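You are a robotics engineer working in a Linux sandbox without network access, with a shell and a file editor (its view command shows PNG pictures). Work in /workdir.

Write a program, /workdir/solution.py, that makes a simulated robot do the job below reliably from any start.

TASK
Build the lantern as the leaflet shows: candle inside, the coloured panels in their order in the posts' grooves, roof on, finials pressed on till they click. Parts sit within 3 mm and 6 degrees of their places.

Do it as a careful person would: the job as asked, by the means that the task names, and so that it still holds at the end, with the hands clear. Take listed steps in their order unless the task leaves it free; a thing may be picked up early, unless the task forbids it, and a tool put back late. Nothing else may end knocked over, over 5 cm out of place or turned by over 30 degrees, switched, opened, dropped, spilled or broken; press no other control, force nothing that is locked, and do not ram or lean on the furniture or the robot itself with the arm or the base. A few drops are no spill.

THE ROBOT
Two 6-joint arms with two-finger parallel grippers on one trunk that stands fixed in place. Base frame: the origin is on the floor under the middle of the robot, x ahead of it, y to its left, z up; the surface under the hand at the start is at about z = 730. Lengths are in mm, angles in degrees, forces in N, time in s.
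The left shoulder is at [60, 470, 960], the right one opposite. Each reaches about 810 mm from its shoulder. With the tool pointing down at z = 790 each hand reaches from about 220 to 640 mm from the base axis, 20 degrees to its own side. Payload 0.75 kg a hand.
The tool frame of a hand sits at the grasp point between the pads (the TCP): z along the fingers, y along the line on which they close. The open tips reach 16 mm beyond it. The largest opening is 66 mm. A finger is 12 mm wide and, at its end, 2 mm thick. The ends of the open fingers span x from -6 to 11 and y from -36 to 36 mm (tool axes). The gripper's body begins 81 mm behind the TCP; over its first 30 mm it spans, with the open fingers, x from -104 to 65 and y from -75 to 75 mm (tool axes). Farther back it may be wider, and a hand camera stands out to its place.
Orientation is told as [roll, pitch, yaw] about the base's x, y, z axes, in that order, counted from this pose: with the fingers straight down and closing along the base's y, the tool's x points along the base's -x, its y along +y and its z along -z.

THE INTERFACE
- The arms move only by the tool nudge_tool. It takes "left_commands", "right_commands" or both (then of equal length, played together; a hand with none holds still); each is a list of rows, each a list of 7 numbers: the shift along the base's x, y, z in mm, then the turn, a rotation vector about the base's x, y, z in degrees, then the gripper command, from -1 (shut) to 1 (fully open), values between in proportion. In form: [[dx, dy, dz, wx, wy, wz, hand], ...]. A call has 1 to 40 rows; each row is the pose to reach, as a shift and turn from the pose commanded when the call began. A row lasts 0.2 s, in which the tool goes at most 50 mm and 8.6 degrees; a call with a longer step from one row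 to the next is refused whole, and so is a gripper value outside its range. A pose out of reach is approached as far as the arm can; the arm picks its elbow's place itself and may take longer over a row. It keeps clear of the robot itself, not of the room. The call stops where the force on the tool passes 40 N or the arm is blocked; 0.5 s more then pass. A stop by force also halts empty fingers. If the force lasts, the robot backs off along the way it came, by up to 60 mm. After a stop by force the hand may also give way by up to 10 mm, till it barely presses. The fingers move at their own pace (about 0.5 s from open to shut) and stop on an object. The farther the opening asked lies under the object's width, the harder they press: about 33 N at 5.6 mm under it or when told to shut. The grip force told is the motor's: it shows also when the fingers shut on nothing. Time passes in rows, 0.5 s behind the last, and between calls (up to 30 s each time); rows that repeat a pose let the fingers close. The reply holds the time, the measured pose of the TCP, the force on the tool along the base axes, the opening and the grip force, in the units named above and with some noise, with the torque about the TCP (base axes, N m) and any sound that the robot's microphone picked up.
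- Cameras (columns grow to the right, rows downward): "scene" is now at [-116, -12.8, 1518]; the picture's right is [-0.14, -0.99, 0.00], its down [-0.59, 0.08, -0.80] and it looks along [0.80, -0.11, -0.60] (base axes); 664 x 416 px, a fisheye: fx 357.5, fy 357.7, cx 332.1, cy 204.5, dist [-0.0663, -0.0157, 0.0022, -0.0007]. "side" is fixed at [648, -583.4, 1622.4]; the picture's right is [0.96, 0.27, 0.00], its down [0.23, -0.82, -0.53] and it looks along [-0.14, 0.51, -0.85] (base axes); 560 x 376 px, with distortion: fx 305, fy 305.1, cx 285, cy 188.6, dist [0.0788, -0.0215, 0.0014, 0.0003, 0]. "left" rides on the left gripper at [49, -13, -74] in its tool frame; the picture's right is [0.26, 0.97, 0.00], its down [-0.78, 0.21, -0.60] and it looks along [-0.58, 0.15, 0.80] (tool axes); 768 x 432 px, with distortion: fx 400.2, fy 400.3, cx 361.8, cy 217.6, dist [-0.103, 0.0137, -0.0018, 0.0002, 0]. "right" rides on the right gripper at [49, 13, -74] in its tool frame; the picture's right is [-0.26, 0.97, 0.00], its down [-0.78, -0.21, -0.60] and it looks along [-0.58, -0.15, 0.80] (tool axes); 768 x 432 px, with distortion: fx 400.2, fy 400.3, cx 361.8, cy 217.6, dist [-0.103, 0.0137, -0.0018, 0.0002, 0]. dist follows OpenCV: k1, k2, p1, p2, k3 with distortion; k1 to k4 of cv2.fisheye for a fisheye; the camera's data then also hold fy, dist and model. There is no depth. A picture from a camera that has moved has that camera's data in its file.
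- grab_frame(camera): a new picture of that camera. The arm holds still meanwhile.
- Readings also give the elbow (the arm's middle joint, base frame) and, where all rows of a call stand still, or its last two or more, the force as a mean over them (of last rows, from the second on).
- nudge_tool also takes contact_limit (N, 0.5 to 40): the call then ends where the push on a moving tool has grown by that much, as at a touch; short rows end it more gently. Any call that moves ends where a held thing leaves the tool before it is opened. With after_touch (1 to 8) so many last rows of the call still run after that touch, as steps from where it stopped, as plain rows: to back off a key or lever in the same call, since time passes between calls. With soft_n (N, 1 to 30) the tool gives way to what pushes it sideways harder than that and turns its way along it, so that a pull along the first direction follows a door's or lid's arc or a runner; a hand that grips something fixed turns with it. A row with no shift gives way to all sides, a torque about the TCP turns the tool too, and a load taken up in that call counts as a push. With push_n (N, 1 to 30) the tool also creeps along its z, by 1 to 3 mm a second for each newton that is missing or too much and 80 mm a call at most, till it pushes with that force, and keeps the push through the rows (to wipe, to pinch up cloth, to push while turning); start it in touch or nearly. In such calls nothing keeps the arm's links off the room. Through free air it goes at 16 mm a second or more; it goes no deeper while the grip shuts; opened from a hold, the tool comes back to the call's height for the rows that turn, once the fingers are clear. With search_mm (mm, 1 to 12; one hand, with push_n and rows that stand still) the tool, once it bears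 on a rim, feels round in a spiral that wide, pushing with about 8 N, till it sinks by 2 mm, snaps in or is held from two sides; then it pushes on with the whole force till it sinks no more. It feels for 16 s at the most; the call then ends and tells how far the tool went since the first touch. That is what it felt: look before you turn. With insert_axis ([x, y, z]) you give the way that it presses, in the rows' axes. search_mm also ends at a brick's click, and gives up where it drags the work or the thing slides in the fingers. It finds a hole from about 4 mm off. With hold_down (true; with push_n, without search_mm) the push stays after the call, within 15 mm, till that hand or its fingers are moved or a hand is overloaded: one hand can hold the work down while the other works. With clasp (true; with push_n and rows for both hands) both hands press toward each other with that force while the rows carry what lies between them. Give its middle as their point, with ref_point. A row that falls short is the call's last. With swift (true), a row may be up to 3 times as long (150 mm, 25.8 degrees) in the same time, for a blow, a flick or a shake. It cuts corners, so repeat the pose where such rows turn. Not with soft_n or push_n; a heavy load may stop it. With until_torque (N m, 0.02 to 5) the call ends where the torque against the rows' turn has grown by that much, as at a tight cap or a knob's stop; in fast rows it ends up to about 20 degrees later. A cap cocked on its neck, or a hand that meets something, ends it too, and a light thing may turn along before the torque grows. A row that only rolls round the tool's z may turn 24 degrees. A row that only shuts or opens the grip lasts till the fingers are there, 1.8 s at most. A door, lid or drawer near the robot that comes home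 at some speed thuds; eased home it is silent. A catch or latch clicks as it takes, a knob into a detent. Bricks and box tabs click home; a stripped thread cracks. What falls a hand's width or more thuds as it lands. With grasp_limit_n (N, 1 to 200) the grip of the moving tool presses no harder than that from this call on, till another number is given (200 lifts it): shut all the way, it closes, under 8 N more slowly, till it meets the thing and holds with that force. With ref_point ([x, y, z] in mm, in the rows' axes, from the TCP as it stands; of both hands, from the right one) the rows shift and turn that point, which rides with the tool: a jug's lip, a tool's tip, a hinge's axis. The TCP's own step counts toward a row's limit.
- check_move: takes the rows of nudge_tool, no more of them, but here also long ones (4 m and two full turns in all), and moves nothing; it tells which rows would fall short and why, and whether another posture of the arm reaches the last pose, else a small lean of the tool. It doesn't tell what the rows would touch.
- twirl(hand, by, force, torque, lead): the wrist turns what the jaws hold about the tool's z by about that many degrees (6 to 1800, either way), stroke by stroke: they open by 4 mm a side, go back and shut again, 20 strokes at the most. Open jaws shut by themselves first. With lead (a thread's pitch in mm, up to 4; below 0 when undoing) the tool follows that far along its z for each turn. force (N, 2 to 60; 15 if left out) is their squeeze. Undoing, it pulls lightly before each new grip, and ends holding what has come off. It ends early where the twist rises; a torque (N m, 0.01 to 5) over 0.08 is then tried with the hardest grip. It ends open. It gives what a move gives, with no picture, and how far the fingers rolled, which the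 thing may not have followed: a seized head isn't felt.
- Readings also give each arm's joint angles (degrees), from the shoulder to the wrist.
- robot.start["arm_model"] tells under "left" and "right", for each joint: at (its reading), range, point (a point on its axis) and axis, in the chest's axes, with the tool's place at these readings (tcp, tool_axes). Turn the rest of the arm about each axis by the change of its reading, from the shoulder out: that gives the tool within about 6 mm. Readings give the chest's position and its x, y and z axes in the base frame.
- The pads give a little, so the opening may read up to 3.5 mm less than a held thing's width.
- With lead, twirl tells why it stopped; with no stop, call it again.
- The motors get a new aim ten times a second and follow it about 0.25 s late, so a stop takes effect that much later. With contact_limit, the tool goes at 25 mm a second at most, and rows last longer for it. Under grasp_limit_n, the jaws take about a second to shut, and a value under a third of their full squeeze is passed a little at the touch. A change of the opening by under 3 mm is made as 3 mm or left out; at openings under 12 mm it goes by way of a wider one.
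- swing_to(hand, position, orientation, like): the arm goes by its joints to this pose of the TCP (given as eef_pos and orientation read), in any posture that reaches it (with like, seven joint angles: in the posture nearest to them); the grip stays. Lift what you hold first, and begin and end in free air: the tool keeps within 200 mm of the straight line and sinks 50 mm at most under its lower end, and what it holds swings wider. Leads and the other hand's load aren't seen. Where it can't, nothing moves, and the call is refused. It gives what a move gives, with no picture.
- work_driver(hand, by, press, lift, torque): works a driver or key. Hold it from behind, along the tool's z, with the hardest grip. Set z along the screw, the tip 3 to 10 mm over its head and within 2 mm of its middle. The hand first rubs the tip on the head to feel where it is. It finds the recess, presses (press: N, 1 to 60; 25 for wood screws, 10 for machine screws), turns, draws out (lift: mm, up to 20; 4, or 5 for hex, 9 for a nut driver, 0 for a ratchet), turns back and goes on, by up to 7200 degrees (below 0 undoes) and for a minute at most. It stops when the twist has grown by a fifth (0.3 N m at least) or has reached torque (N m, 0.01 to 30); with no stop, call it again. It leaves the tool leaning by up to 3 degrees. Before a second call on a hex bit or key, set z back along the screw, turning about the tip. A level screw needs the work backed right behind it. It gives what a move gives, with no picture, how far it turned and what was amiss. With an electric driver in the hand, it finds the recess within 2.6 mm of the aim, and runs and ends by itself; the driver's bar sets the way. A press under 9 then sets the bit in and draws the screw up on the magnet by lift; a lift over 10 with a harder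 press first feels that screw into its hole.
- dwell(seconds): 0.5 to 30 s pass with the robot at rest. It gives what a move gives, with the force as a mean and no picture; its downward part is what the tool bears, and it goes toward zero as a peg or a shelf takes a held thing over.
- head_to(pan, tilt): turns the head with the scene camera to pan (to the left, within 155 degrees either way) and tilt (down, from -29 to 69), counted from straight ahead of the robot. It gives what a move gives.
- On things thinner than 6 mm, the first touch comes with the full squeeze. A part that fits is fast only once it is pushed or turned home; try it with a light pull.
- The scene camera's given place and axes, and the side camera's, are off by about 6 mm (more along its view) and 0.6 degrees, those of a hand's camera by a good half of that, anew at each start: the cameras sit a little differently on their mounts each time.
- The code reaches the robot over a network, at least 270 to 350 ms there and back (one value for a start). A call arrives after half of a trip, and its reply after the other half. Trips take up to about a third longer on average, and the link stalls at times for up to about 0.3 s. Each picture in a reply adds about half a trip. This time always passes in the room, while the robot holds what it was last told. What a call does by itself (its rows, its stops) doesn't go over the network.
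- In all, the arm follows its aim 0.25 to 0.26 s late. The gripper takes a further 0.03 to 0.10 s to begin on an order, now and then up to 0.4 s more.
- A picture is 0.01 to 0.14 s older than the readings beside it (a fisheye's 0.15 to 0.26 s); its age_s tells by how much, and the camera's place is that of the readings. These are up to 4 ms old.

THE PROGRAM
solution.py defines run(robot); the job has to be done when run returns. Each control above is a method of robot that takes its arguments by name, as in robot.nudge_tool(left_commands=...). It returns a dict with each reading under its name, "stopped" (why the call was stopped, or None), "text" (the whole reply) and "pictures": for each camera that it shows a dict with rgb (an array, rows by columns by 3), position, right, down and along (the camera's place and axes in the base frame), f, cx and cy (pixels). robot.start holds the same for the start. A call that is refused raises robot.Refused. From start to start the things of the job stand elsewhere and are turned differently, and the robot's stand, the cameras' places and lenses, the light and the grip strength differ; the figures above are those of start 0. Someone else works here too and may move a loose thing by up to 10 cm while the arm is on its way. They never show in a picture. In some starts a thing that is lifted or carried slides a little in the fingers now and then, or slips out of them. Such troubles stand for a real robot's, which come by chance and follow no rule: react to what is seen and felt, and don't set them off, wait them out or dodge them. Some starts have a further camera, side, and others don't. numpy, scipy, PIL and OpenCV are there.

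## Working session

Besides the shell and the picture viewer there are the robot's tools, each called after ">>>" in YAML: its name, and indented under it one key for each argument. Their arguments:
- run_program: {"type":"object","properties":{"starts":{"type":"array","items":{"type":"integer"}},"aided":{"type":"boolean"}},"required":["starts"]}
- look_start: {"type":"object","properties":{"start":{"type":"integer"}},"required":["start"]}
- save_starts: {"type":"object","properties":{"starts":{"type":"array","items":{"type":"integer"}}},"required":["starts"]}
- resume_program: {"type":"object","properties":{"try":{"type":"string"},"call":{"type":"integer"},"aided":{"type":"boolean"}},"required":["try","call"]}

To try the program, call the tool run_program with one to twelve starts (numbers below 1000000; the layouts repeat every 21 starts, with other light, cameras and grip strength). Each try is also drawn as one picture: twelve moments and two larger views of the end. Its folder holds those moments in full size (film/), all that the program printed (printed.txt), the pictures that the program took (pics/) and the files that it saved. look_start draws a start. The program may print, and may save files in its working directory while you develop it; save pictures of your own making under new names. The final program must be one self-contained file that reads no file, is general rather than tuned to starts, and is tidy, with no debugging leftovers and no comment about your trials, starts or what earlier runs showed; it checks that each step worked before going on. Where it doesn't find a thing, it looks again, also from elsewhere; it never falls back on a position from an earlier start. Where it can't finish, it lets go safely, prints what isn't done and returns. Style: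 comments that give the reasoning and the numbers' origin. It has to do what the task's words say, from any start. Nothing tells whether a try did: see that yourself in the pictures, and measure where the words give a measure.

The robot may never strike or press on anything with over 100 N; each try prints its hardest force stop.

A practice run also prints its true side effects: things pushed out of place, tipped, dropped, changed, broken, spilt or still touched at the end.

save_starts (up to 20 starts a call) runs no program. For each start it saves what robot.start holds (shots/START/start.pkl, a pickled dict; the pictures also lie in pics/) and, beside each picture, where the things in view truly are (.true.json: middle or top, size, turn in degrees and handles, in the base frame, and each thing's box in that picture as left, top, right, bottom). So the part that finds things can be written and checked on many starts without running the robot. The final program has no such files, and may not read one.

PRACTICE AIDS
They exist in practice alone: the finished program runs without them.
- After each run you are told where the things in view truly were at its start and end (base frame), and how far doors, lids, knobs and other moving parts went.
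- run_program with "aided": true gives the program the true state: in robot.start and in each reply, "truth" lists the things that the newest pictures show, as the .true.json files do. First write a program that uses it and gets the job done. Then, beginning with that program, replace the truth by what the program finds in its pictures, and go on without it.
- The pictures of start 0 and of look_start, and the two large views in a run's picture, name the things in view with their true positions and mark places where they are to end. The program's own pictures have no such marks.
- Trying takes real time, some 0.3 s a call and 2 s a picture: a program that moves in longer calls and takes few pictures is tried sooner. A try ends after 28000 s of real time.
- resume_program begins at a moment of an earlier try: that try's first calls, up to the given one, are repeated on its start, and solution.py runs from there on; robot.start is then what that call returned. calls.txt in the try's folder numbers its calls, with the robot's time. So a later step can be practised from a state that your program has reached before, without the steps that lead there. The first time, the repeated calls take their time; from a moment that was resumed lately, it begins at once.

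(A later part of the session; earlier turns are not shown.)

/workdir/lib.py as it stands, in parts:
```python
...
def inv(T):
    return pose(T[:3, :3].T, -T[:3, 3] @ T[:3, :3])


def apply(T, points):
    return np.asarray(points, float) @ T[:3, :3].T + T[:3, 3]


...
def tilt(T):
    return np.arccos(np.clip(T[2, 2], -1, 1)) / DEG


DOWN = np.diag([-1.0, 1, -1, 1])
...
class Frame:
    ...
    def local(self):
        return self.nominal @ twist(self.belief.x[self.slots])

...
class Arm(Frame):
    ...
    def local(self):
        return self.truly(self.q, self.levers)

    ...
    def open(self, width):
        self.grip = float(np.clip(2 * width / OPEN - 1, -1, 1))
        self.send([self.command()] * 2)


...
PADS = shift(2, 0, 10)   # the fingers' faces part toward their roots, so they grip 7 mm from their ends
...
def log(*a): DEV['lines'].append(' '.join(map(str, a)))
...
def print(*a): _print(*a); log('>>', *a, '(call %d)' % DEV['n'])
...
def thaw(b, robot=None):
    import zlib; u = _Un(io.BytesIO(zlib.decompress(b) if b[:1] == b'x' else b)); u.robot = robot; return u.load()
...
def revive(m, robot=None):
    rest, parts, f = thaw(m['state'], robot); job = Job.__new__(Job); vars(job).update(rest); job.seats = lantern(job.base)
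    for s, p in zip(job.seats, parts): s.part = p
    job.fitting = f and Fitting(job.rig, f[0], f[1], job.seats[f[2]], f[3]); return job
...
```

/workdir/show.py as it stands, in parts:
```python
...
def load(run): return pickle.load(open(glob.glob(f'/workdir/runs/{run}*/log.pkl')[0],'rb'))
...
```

View /workdir/v/a.png

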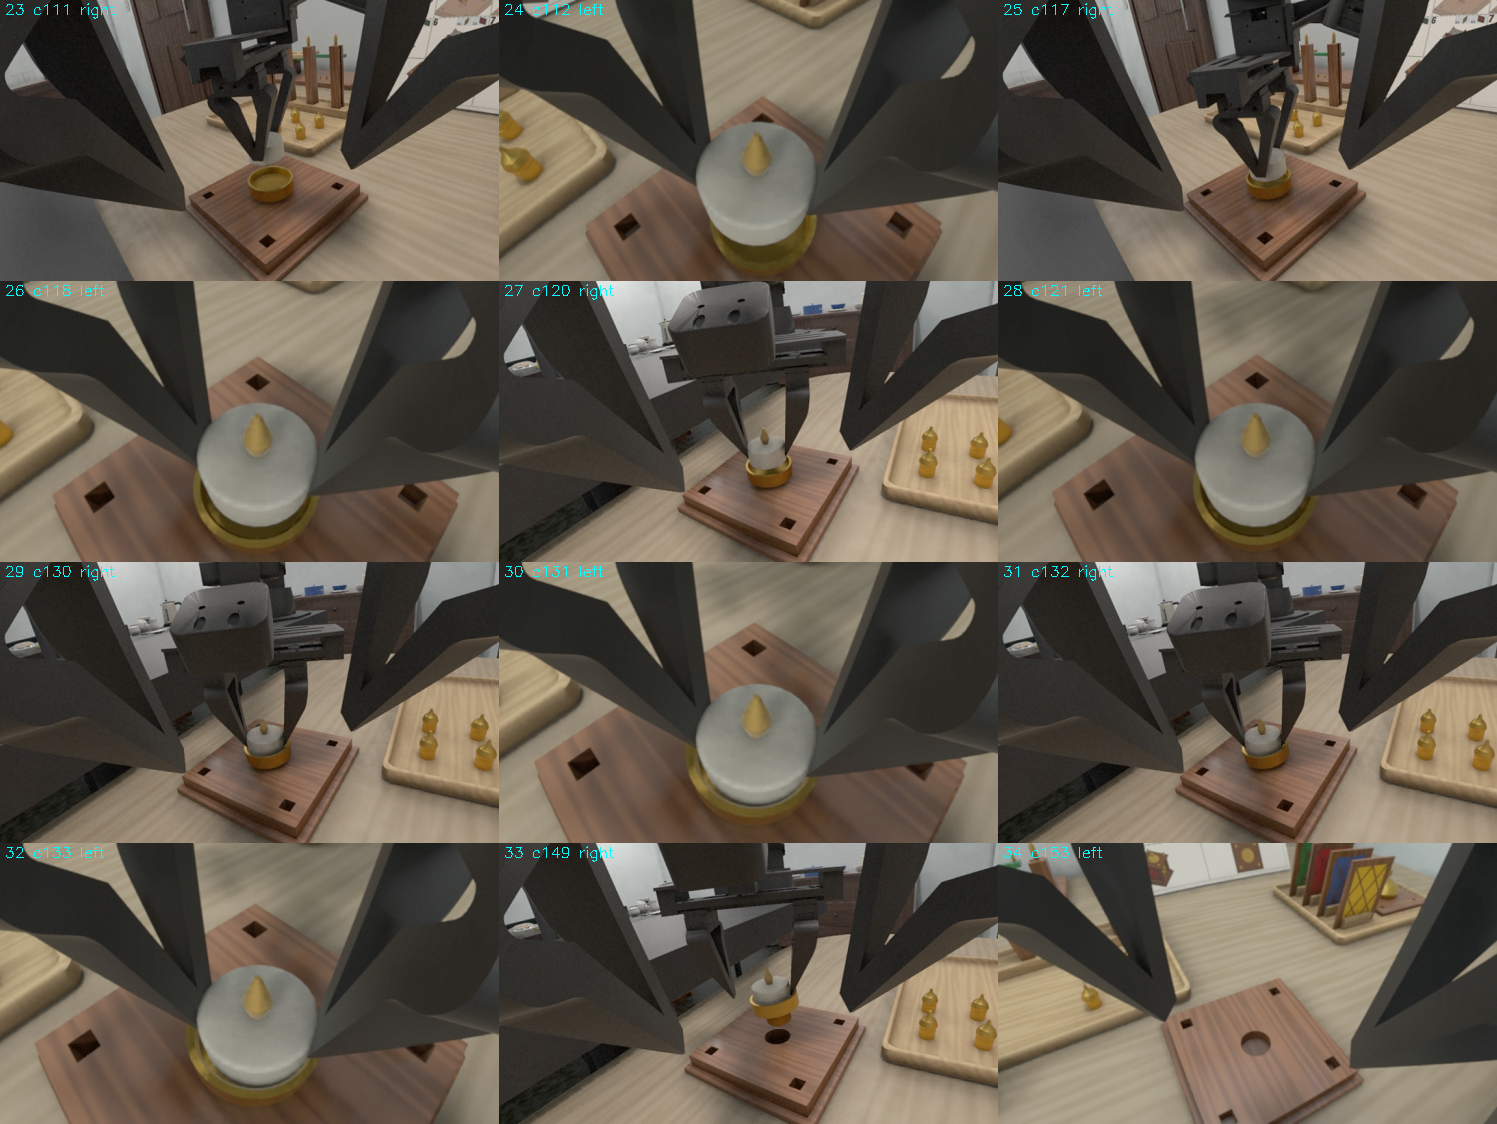

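```bash
cd /workdir && python3 sp.py 046_start209 27 29 31 33 -b 330,170,490,330 -k 2.4 -n 4; for r in runs/04[0-5]*; do [ -f $r/dev.txt ] && awk '/set_in candle/{p=1;n=0;s=""} p&&/^   peck/{s=$0; n=0} p&&/^   steer/{n++; l=$0} p&&/RESULT/{sub(/.*\] h/,"h",s); sub(/ F.*/,"",s); sub(/.*\] h/,"h",l); print FILENAME, "peck", s, "| steers", n, "| last", l, "|", $0; exit}' $r/dev.txt; done | sed 's/runs.//; s/.dev.txt//; s/call [0-9]*//; s/  */ /g' | cut -c1-150
```

```text
040_start130 peck h 3.0 a 2.5 | steers 1 | last h 2.9 a 0.6 F [ 3.5 -4.5 6.7] | RESULT candle [1.6 0.1 0.8]
040_start131 peck h 1.2 a 2.1 | steers 4 | last h 1.6 a 0.5 F [-4.5 10. 0.5] | RESULT candle [2.2 0.4 0.6]
040_start132 peck h 0.7 a 1.0 | steers 2 | last h 1.0 a 0.3 F [-6.8 12.9 11.1] | RESULT candle [ 1.8 -0.9 0.9]
040_start133 peck h 1.4 a 1.1 | steers 4 | last h 1.5 a 0.4 F [ 2.2 -5.1 2.9] | RESULT candle [2. 0. 0.7]
040_start139 peck h 2.4 a 2.7 | steers 7 | last h 2.4 a 0.4 F [ 5.3 -10.1 -2.3] | RESULT candle [2.1 0.3 0.8]
040_start140 peck h 1.5 a 1.7 | steers 1 | last h 1.5 a 0.6 F [-3.5 9.9 2.8] | RESULT candle [2.1 0.4 0.9]
040_start141 peck h -1.2 a 3.4 | steers 5 | last h 2.8 a 0.1 F [ 6.8 -10.6 -2.8] | RESULT candle [ 1.4 -0.7 0.9]
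040_start142 peck h 0.8 a 1.4 | steers 3 | last h 1.2 a 0.3 F [-3.8 8.6 5.5] | RESULT candle [ 2. -0.1 0.3]
040_start143 peck h 0.8 a 1.3 | steers 2 | last h 0.9 a 0.3 F [-5.5 10. 5.3] | RESULT candle [ 1. -0.7 0.6]
040_start144 peck h 0.8 a 1.8 | steers 4 | last h 2.2 a 0.5 F [-0.9 2.6 0.4] | RESULT candle [ 0.8 -1. 0.9]
040_start145 peck h 1.5 a 2.0 | steers 1 | last h 1.5 a 0.3 F [-4.8 7.7 5.8] | RESULT candle [1.6 0.5 1.1]
040_start146 peck h 1.8 a 3.4 | steers 1 | last h 2.1 a 0.5 F [-6.1 8.1 3.4] | RESULT candle [ 1.4 -0.5 1. ]
042_start151 peck h 1.4 a 1.1 | steers 0 | last h 1.8 a 1.4 F [ 1.7 -2.5 1.9] | RESULT candle [ 0.5 -0.1 1.3]
042_start152 peck h 2.6 a 0.7 | steers 5 | last h 1.1 a 0.6 F [-3.4 8.2 2.6] | RESULT candle [ 1.7 -0.1 0.8]
042_start153 peck h 1.5 a 0.8 | steers 4 | last h 1.6 a 0.6 F [-6.5 10.3 1.3] | RESULT candle [ 0.8 -0.1 0.7]
042_start154 peck h 1.4 a 0.3 | steers 0 | last h 2.7 a 0.4 F [ 1.1 -1.3 2. ] | RESULT candle [0.6 0.3 0.4]
042_start155 peck h 0.8 a 1.5 | steers 12 | last h 1.8 a 0.8 F [ 0.4 -1.7 0.3] | RESULT candle [ 2.1 -0. 1.1]
042_start156 peck h 0.5 a 0.6 | steers 0 | last h 0.8 a 0.4 F [ 4.8 -8.2 7.8] | RESULT candle [ 1.7 -0.1 0.7]
042_start157 peck h 0.6 a 2.0 | steers 2 | last h 0.7 a 0.5 F [-7. 11.5 2. ] | RESULT candle [ 1. -0.1 0.8]
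042_start158 peck h 2.4 a 0.6 | steers 2 | last h 1.9 a 0.5 F [ 0.7 -1.1 2. ] | RESULT candle [1.3 0.1 1. ]
042_start159 peck h 1.1 a 0.7 | steers 3 | last h 0.9 a 0.6 F [-4. 5.2 2.5] | RESULT candle [1.6 0.1 0.8]
042_start160 peck h 0.7 a 0.3 | steers 0 | last h 1.1 a 0.3 F [ 1.5 -3.2 9.9] | RESULT candle [ 1.1 -0. 0.8]
042_start161 peck h 0.7 a 2.1 | steers 2 | last h 1.0 a 0.1 F [-4.9 10.1 -0.6] | RESULT candle [0.4 0. 0.6]
042_start162 peck h 2.0 a 1.0 | steers 2 | last h 2.2 a 0.6 F [-3.8 5.1 -1.5] | RESULT candle [ 0.4 -0.2 0.8]
043_start163 peck h 0.6 a 0.7 | steers 1 | last h 0.6 a 0.6 F [-3.1 5.6 5.7] | RESULT candle [ 1.6 -0.1 0.6]
043_start164 peck h 0.6 a 0.9 | steers 1 | last h 0.8 a 0.6 F [-1.5 4. 5.5] | RESULT candle [ 1.5 -0. 0.5]
043_start165 peck h 0.8 a 1.2 | steers 2 | last h 0.7 a 0.5 F [-4.6 7.7 0.6] | RESULT candle [1.2 0.5 1. ]
043_start166 peck h 0.8 a 0.3 | steers 0 | last h 1.1 a 0.4 F [-5.2 10.5 2.7] | RESULT candle [ 1.1 -0.1 0.8]
043_start167 peck h 1.0 a 1.1 | steers 1 | last h 0.6 a 0.6 F [-2.9 6.4 -0.6] | RESULT candle [ 1.3 -0.1 0.6]
043_start168 peck h 3.2 a 0.3 | steers 1 | last h 1.6 a 0.3 F [ 2.4 -3.7 1.4] | RESULT candle [ 1.4 -0.1 0.7]
043_start169 peck h 2.3 a 1.0 | steers 2 | last h 0.9 a 0.2 F [-6. 9.2 1.7] | RESULT candle [ 0.4 -0.1 0.9]
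043_start174 peck h 0.8 a 0.2 | steers 0 | last h 1.4 a 0.5 F [ 2.7 -4.9 1.8] | RESULT candle [ 1.3 -0.1 0.6]
043_start179 peck h 0.4 a 0.7 | steers 1 | last h 0.7 a 0.6 F [-0.9 1.7 4.5] | RESULT candle [ 0.9 -0.1 0.1]
043_start200 peck h 0.6 a 0.1 | steers 0 | last h 0.9 a 0.8 F [ 3.1 -3.4 8.2] | RESULT candle [ 1.4 -0.1 0.5]
045_start180 peck h 0.9 a 1.2 | steers 5 | last h 1.7 a 0.5 F [ 3.3 -7.7 0.4] | RESULT candle [ 1.5 -0. 0.7]
045_start181 peck h 0.6 a 0.6 | steers 0 | last h 0.5 a 0.8 F [ 4.3 -5.3 11.3] | RESULT candle [ 1.8 -0.1 0.7]
045_start182 peck h 2.3 a 0.5 | steers 0 | last h 2.9 a 0.8 F [ 1.5 -2.7 1.7] | RESULT candle [ 1.8 -0.1 0.4]
045_start183 peck h 0.8 a 0.4 | steers 0 | last h 1.1 a 0.2 F [ 1.7 -4.6 4.5] | RESULT candle [ 1.2 -0.2 0.2]
045_start184 peck h 2.0 a 1.0 | steers 4 | last h 0.9 a 0.4 F [-5.8 7.5 5. ] | RESULT candle [ 0.8 -0.1 0.5]
045_start185 peck h 2.6 a 1.1 | steers 1 | last h 2.2 a 0.6 F [-1.9 4.6 1.3] | RESULT candle [1.5 0.1 1.1]
```

View /workdir/v/a.png

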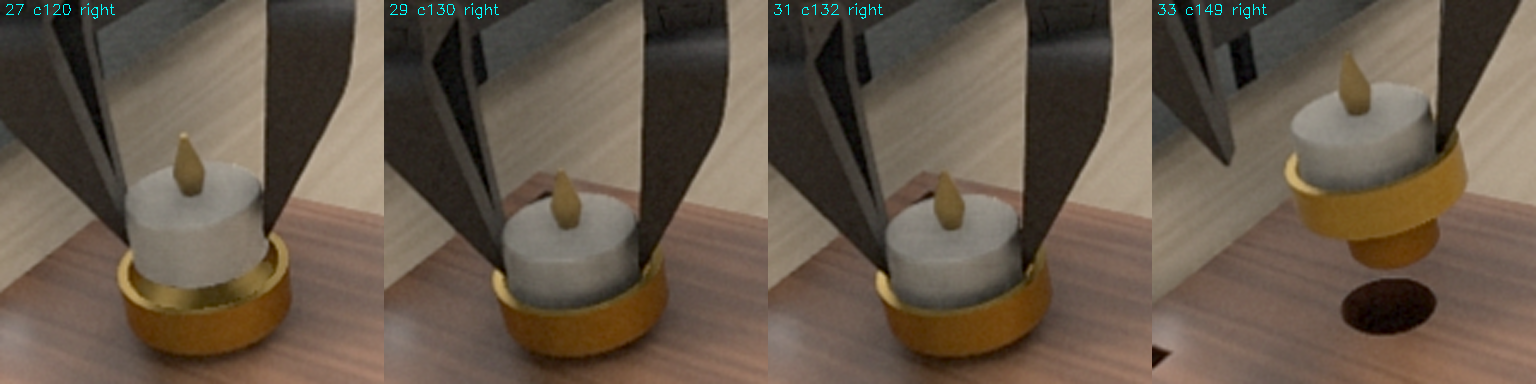

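```bash
cd /workdir && python3 sp.py 046_start208 | tr ' ' '\n' | tail -14 | tr '\n' ' '; tail -45 runs/046_start208/calls.txt | tr '\n' ';'
```

```text
104:484_left/c433 105:489_left/c438 106:493_left/c442 107:500_left/c449 108:506_right/c454 109:511_scene/c459 110:513_right/c461 111:515_right/c463 112:517_right/c465 113:519_right/c467 114:521_right/c469 115:523_right/c471 116:526_left/c474 117:528_left/c476 433 789.3 s grab_frame;434 792.0 s nudge_tool;435 793.3 s nudge_tool;436 794.7 s nudge_tool;437 796.0 s nudge_tool;438 796.3 s grab_frame;439 798.5 s nudge_tool;440 800.0 s nudge_tool;441 801.2 s nudge_tool;442 801.6 s grab_frame;443 803.5 s nudge_tool;444 804.8 s nudge_tool;445 805.9 s nudge_tool;446 807.1 s nudge_tool;447 808.6 s nudge_tool;448 811.3 s nudge_tool;449 811.6 s grab_frame;450 816.6 s nudge_tool;451 821.4 s nudge_tool;452 824.7 s nudge_tool;453 826.4 s nudge_tool;454 826.7 s grab_frame;455 828.6 s nudge_tool;456 830.8 s nudge_tool;457 833.7 s nudge_tool;458 835.0 s head_to;459 835.4 s grab_frame;460 840.3 s nudge_tool;461 840.6 s grab_frame;462 843.7 s nudge_tool;463 844.0 s grab_frame;464 848.5 s nudge_tool;465 848.9 s grab_frame;466 852.5 s nudge_tool;467 852.9 s grab_frame;468 855.4 s nudge_tool;469 855.8 s grab_frame;470 859.3 s nudge_tool;471 859.7 s grab_frame;472 861.9 s nudge_tool;473 865.2 s nudge_tool;474 865.5 s grab_frame;475 868.2 s nudge_tool;476 868.6 s grab_frame;477 873.2 s nudge_tool;
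```

View /workdir/runs/046_start208/film.png

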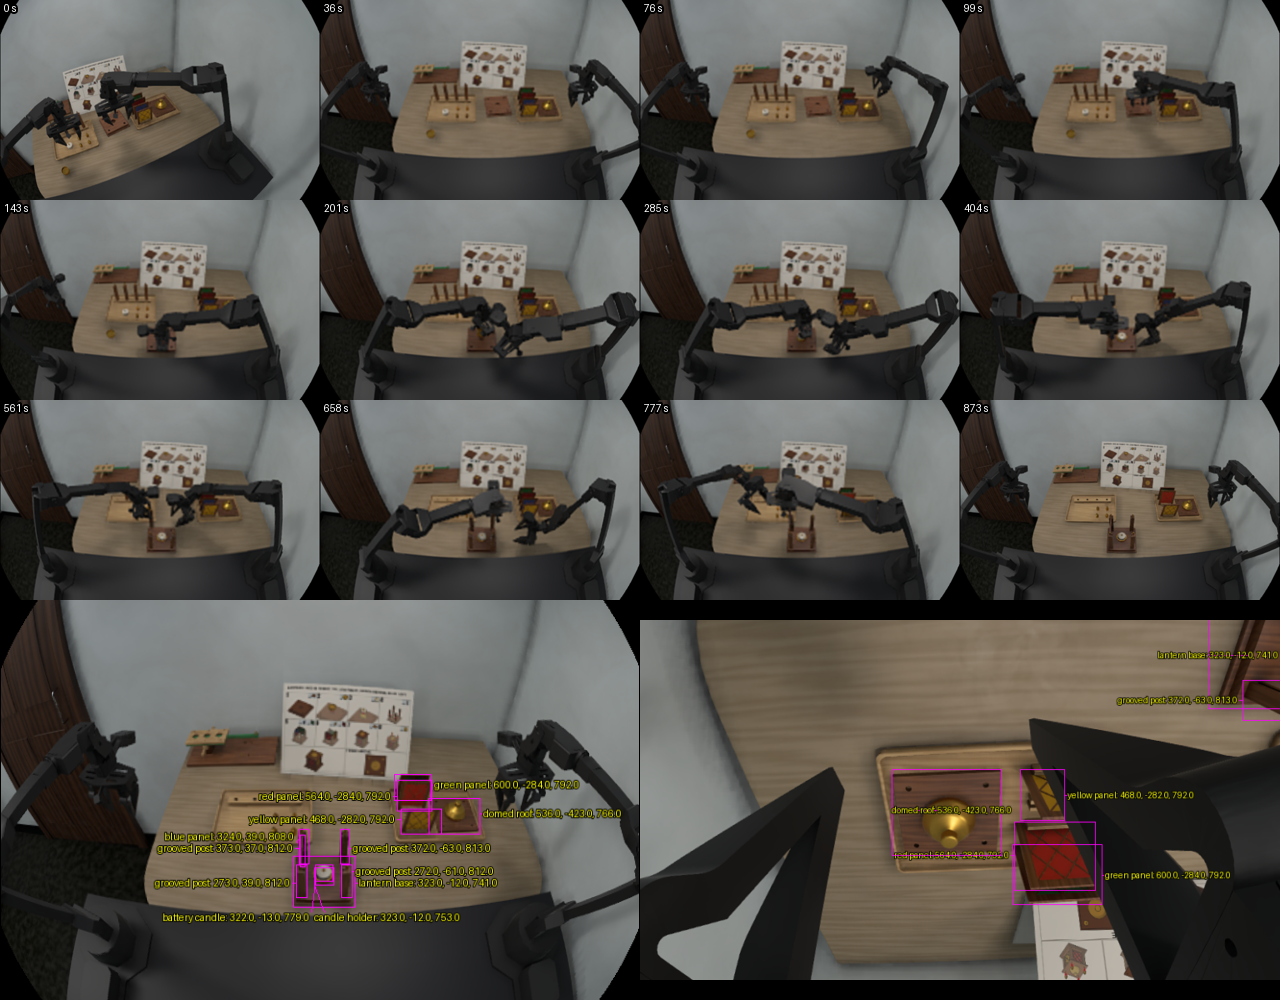

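```bash
cd /workdir && python3 sp.py 046_start208 | tr ' ' '\n' | sed -n '1,16p;88,106p' | tr '\n' ' '; sed -n '375,412p' runs/046_start208/calls.txt | tr '\n' ';'
```

```text
0:008_scene/c6 1:011_right/c8 2:015_left/c11 3:019_right/c14 4:023_left/c17 5:027_right/c20 6:031_left/c23 7:035_right/c26 8:039_left/c29 9:043_right/c32 10:047_left/c35 11:051_right/c38 12:055_left/c41 13:058_right/c43 14:060_right/c45 15:063_right/c47 87:399_right/c351 88:400_left/c352 89:402_right/c354 90:403_left/c355 91:418_right/c370 92:419_left/c371 93:421_right/c373 94:422_left/c374 95:429_right/c380 96:433_right/c384 97:436_right/c387 98:450_left/c400 99:454_left/c404 100:456_left/c406 101:471_left/c421 102:478_left/c427 103:482_left/c431 104:484_left/c433 105:489_left/c438 375 689.2 s nudge_tool;376 690.3 s nudge_tool;377 691.6 s nudge_tool;378 693.9 s nudge_tool;379 696.5 s nudge_tool;380 696.9 s grab_frame;381 702.1 s nudge_tool;382 707.7 s nudge_tool;383 710.4 s nudge_tool;384 710.8 s grab_frame;385 712.8 s nudge_tool;386 716.2 s nudge_tool;387 716.6 s grab_frame;388 718.3 s nudge_tool;389 719.6 s nudge_tool;390 721.3 s nudge_tool;391 722.7 s nudge_tool;392 724.2 s nudge_tool;393 726.3 s nudge_tool;394 727.7 s nudge_tool;395 729.2 s nudge_tool;396 730.2 s nudge_tool;397 737.2 s nudge_tool;398 740.8 s nudge_tool;399 742.3 s nudge_tool;400 742.6 s grab_frame;401 745.0 s nudge_tool;402 746.1 s nudge_tool;403 747.5 s nudge_tool;404 747.9 s grab_frame;405 755.5 s nudge_tool;406 755.9 s grab_frame;407 757.6 s nudge_tool;408 758.7 s nudge_tool;409 759.8 s nudge_tool;410 761.4 s nudge_tool;411 762.5 s nudge_tool;412 763.6 s nudge_tool;
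```

```bash
cd /workdir && python3 sp.py 046_start208 96 97 98 108 109 110 111 112 113 -k 0.65 -n 3
```

```text
(no output)
```

View /workdir/v/a.png

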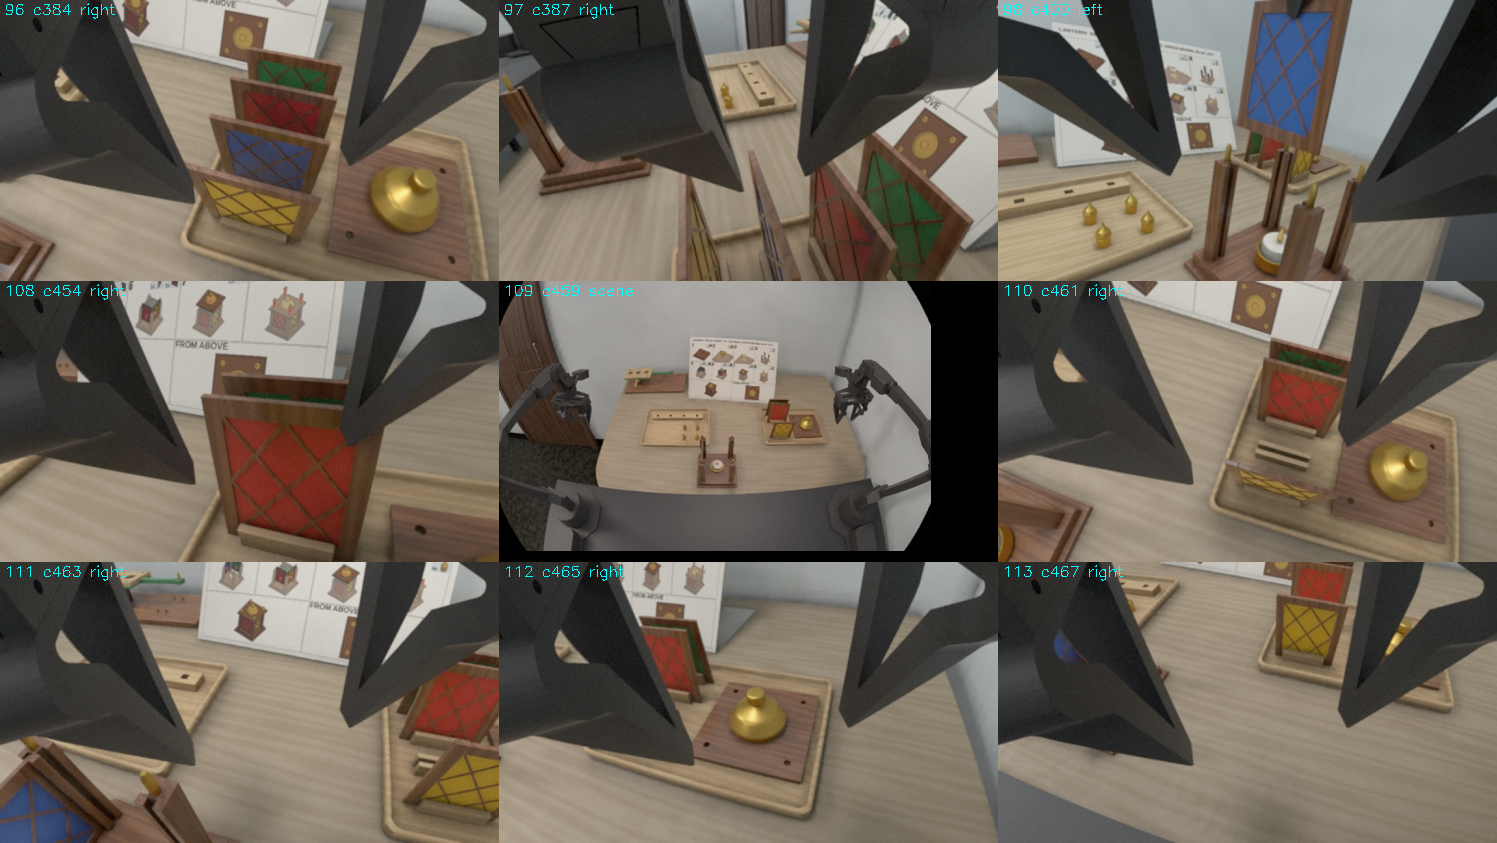

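```bash
cd /workdir && cat > st11.py <<'E'
# neighbours' lean in the rack; fingertip depth on the candle; room at the panel picks
import glob,pickle,sys
from lib import *
for f in sorted(glob.glob('runs/04[0-3]_*/log.pkl')):
    L=pickle.load(open(f,'rb')); seq={}
    for p in L['pics']:
        for t in p['truth'] or []:
            if 'panel' in t['name'] and t['centre'][0]>400 and t['centre'][2]<795:
                s=seq.setdefault(t['name'][:1],[]); v=(int(t['centre'][0]),t['tilt'])
                if not s or abs(s[-1][0]-v[0])>2: s.append(v)
    ch={k:v for k,v in seq.items() if len(v)>1}
    M=L['marks']; out=[]
    for a,b in zip(M,M[1:]):
        if a['text']=='set_in candle':
            P=[p for p in L['pics'] if a['n']<p['n']<b['n']]
            for p in P[::-1]:
                rig=thaw(p['state']); c=[q for q in rig.parts if q.name=='candle'][0]
                if c.parent in rig.arms:
                    tips=apply(inv(c.local()),[(x,y,17) for x in(-2.5,7.5) for y in(-19,19)]); out.append('tips %.1f lean %.0f'%(tips[:,2].min(),tilt(c.local()@DOWN))); break
        if a['text'].startswith('set_in') and 'panel' in a['text']:
            j=revive(a); ft=j.fitting
            if ft: out.append('%s:%.0f/l%.0f'%(ft.part.name[0],(inv(ft.part.local())@PADS)[2,3],tilt(ft.part.local()@DOWN)))
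    print(f[5:17],ch,*out)
E
python3 st11.py 2>&1 | cut -c1-170
```

```text
040_start130 {} tips 3.2 lean 1 b:105/l20 g:105/l15 y:97/l0 r:92/l0
040_start131 {} tips 5.4 lean 1
040_start132 {} tips 6.0 lean 0 b:97/l20 g:105/l15 y:97/l0 r:97/l0
040_start133 {} tips 5.2 lean 0 b:97/l15 g:105/l15 y:97/l0 r:97/l0
040_start139 {'r': [(558, 2), (555, 3)]} tips 7.2 lean 0 tips 6.0 lean 1 tips 3.0 lean 4 b:105/l25 g:105/l20 y:98/l1 r:98/l0
040_start140 {} tips 5.2 lean 0 tips 6.2 lean 3 b:105/l20 g:105/l15 y:96/l0 r:97/l0
040_start141 {'r': [(533, 2), (529, 3), (525, 3)], 'y': [(445, 2), (441, 3)]} tips 8.1 lean 0 b:104/l20 g:105/l15 y:98/l0 r:97/l0
040_start142 {} tips 5.9 lean 1 tips 7.7 lean 3 b:97/l15 g:97/l10 y:97/l0 r:97/l0
040_start143 {} tips 6.3 lean 0 b:97/l20 g:105/l15 y:97/l0 r:97/l0
040_start144 {} tips 9.3 lean 1 b:105/l20 g:104/l15 y:97/l0 r:96/l0
040_start145 {} tips 5.0 lean 1 b:106/l25 g:96/l15 y:97/l0 r:94/l0
040_start146 {} tips 5.2 lean 29 b:105/l25 g:105/l15 y:97/l0 r:97/l0
041_start147 {}
041_start148 {}
041_start149 {}
041_start150 {}
042_start151 {} tips 7.8 lean 0 b:105/l20 g:105/l15 y:96/l0 r:96/l0
042_start152 {} tips 7.6 lean 0 b:97/l20 g:104/l20 y:97/l0 r:97/l0
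042_start153 {'g': [(602, 2), (437, 104)]} tips 8.6 lean 0 b:97/l20 g:105/l15 y:97/l0 r:97/l0
042_start154 {'r': [(566, 2), (573, 0)]} tips 7.3 lean 0 b:105/l20 g:105/l15 y:96/l0 r:98/l0
042_start155 {'r': [(543, 2), (540, 3)], 'y': [(455, 2), (452, 3)], 'g': [(587, 2), (584, 3)]} tips 6.8 lean 0 b:98/l20 g:105/l15 y:97/l0 r:97/l0
042_start156 {'r': [(558, 2), (555, 3)]} tips 9.8 lean 2 b:97/l20 g:97/l15 y:97/l0 r:97/l0
042_start157 {} tips 7.5 lean 1 b:106/l20 g:105/l15 y:97/l0 r:97/l0
042_start158 {'r': [(556, 2), (604, 5)], 'y': [(468, 2), (517, 5)]} tips 8.3 lean 1 b:104/l25 g:102/l15 g:102/l15 g:102/l15 y:105/l0 r:95/l15
042_start159 {} tips 7.2 lean 1 b:97/l20 g:105/l15 y:97/l0 r:97/l0
042_start160 {} tips 8.2 lean 1 b:98/l20 g:105/l15 y:98/l0 r:97/l0
042_start161 {'r': [(558, 2), (555, 3)], 'y': [(470, 2), (467, 3)]} tips 8.1 lean 1 b:97/l20 g:104/l15 y:97/l0 r:96/l0
042_start162 {'r': [(533, 2), (530, 3)], 'y': [(445, 2), (442, 3)], 'g': [(577, 2), (574, 3)]} tips 7.2 lean 1 b:105/l20 g:105/l15 y:97/l0 r:97/l0
043_start163 {'r': [(549, 2), (546, 3)]} tips 7.3 lean 0 b:97/l20 g:107/l15 y:97/l0 r:98/l0
043_start164 {} tips 8.1 lean 0 b:105/l20 g:104/l15 y:97/l0 r:98/l0
043_start165 {} tips 9.2 lean 1 b:105/l20 g:105/l15 y:96/l0 r:96/l0
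043_start166 {} tips 7.5 lean 1 b:104/l25 g:105/l15 y:96/l0 r:98/l0
043_start167 {} tips 8.3 lean 0 b:97/l20 g:106/l15 y:97/l0 r:96/l0
043_start168 {} tips 7.6 lean 1 b:106/l25 g:105/l15 y:97/l0 r:97/l0
043_start169 {'r': [(553, 2), (550, 3)]} tips 7.4 lean 0 b:97/l20 g:105/l15 y:97/l0 r:97/l0
043_start174 {'r': [(558, 2), (554, 3)]} tips 10.8 lean 0 b:97/l20 g:105/l15 y:96/l0 r:98/l0
043_start179 {} tips 11.5 lean 2 b:105/l20 g:104/l15 y:97/l0 r:98/l0
043_start200 {} tips 11.8 lean 1 b:104/l20 g:106/l15 y:97/l0 r:97/l0
```

```bash
cd /workdir && sed -n '119,140p' dev.py; cat x3.py | head -30; python3 - <<'E'
import glob,pickle
from lib import *
for f in sorted(glob.glob('runs/043_*/log.pkl')):
    L=pickle.load(open(f,'rb')); M=L['marks']; out=[]
    for a,b in zip(M,M[1:]):
        if a['text']=='set_in candle':
            for p in [p for p in L['pics'] if a['n']<p['n']<b['n']]:
                rig=thaw(p['state']); c=[q for q in rig.parts if q.name=='candle'][0]
                if c.parent in rig.arms and p['cam'][0]!=c.parent.side:
                    out.append('%.1f'%apply(inv(c.local()),[(x,y,17) for x in(-2.5,7.5) for y in(-19,19)])[:,2].min())
    print(f[5:17],*out)
E
```

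```text
def run(robot):
    t = time.process_time(); robot = Recorder(robot)
    try:
        if FROM:
            job = resume(robot, *FROM); Job.__init__ = lambda self, robot: vars(self).update(vars(job))
            rest = Rig.rest; Rig.rest = lambda *a: setattr(Rig, 'rest', rest)
        globals().get('main', _run)(robot)
    except BaseException: text = traceback.format_exc(); log(text); _print(text[-200:])
    pickle.dump({k: DEV[k] for k in ('calls', 'pics', 'marks')}, open('log.pkl', 'wb')); open('dev.txt', 'w').write('\n'.join(DEV['lines']) + '\n')
    _print('cpu %.0f s, %d pictures, last: %s, press %s' % (time.process_time() - t, len(DEV['pics']), DEV['marks'] and DEV['marks'][-1]['text'], DEV.get('press')))
def true_pose(t):
    foot = t['foot_top_z'][0] + (TENON if 'post' in t['name'] else 0)
    return shift(*t['centre'][:2], foot) @ turn(z=(t['yaw'] + 45) % 90 - 45 if 'base' in t['name'] else t['yaw'])
def main(robot):
    rig = resume(robot, '016_start0', 249); L, R = rig.arms
    base = rig.parts[0]; part = [p for p in rig.parts if p.parent is L][0]
    goal = lambda: base.world() @ shift(-50, 50, 22) @ turn(z=-90)
    rep = lambda t: print(t, offset(goal(), part.world()).round(2), L.force, L.q.round(2), rig.reply['time'])
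    rep('start')
    L.step(np.array([2, 0, 0, 0, 0, 0.])); rep('off')
    rig.call('nudge_tool', left_commands=[[0, 0, 0, 0, 0, 0, -1]] * 2, push_n=8, search_mm=4, insert_axis=[0, 0, -1]); rep('search')
    rig.look(R, base, part); rep('seen')
    rig.call('nudge_tool', left_commands=[[0, 0, 0, 0, 0, 0, -1]] * 2); rep('still')
    for k in range(6):
        rig.call('nudge_tool', left_commands=[[0, 0, 3, 0, 0, 0, -1]]); rep('up')
043_start163 9.6 7.2 7.1 6.7 7.3
043_start164 9.6 8.0 8.0 7.9 8.1
043_start165 11.7 9.3 9.2 8.9 9.2
043_start166 9.5 7.6 7.4 7.4 7.5
043_start167 9.8 8.2 8.3 8.1 8.3
043_start168 9.9 7.8 7.5 7.6 7.6
043_start169 9.5 7.6 7.4 7.2 7.4
043_start174 10.0 10.8 10.8 10.8 10.8
043_start179 9.9 11.4 11.3 10.9 11.5
043_start200 9.8 11.6 11.4 11.5 11.8
```

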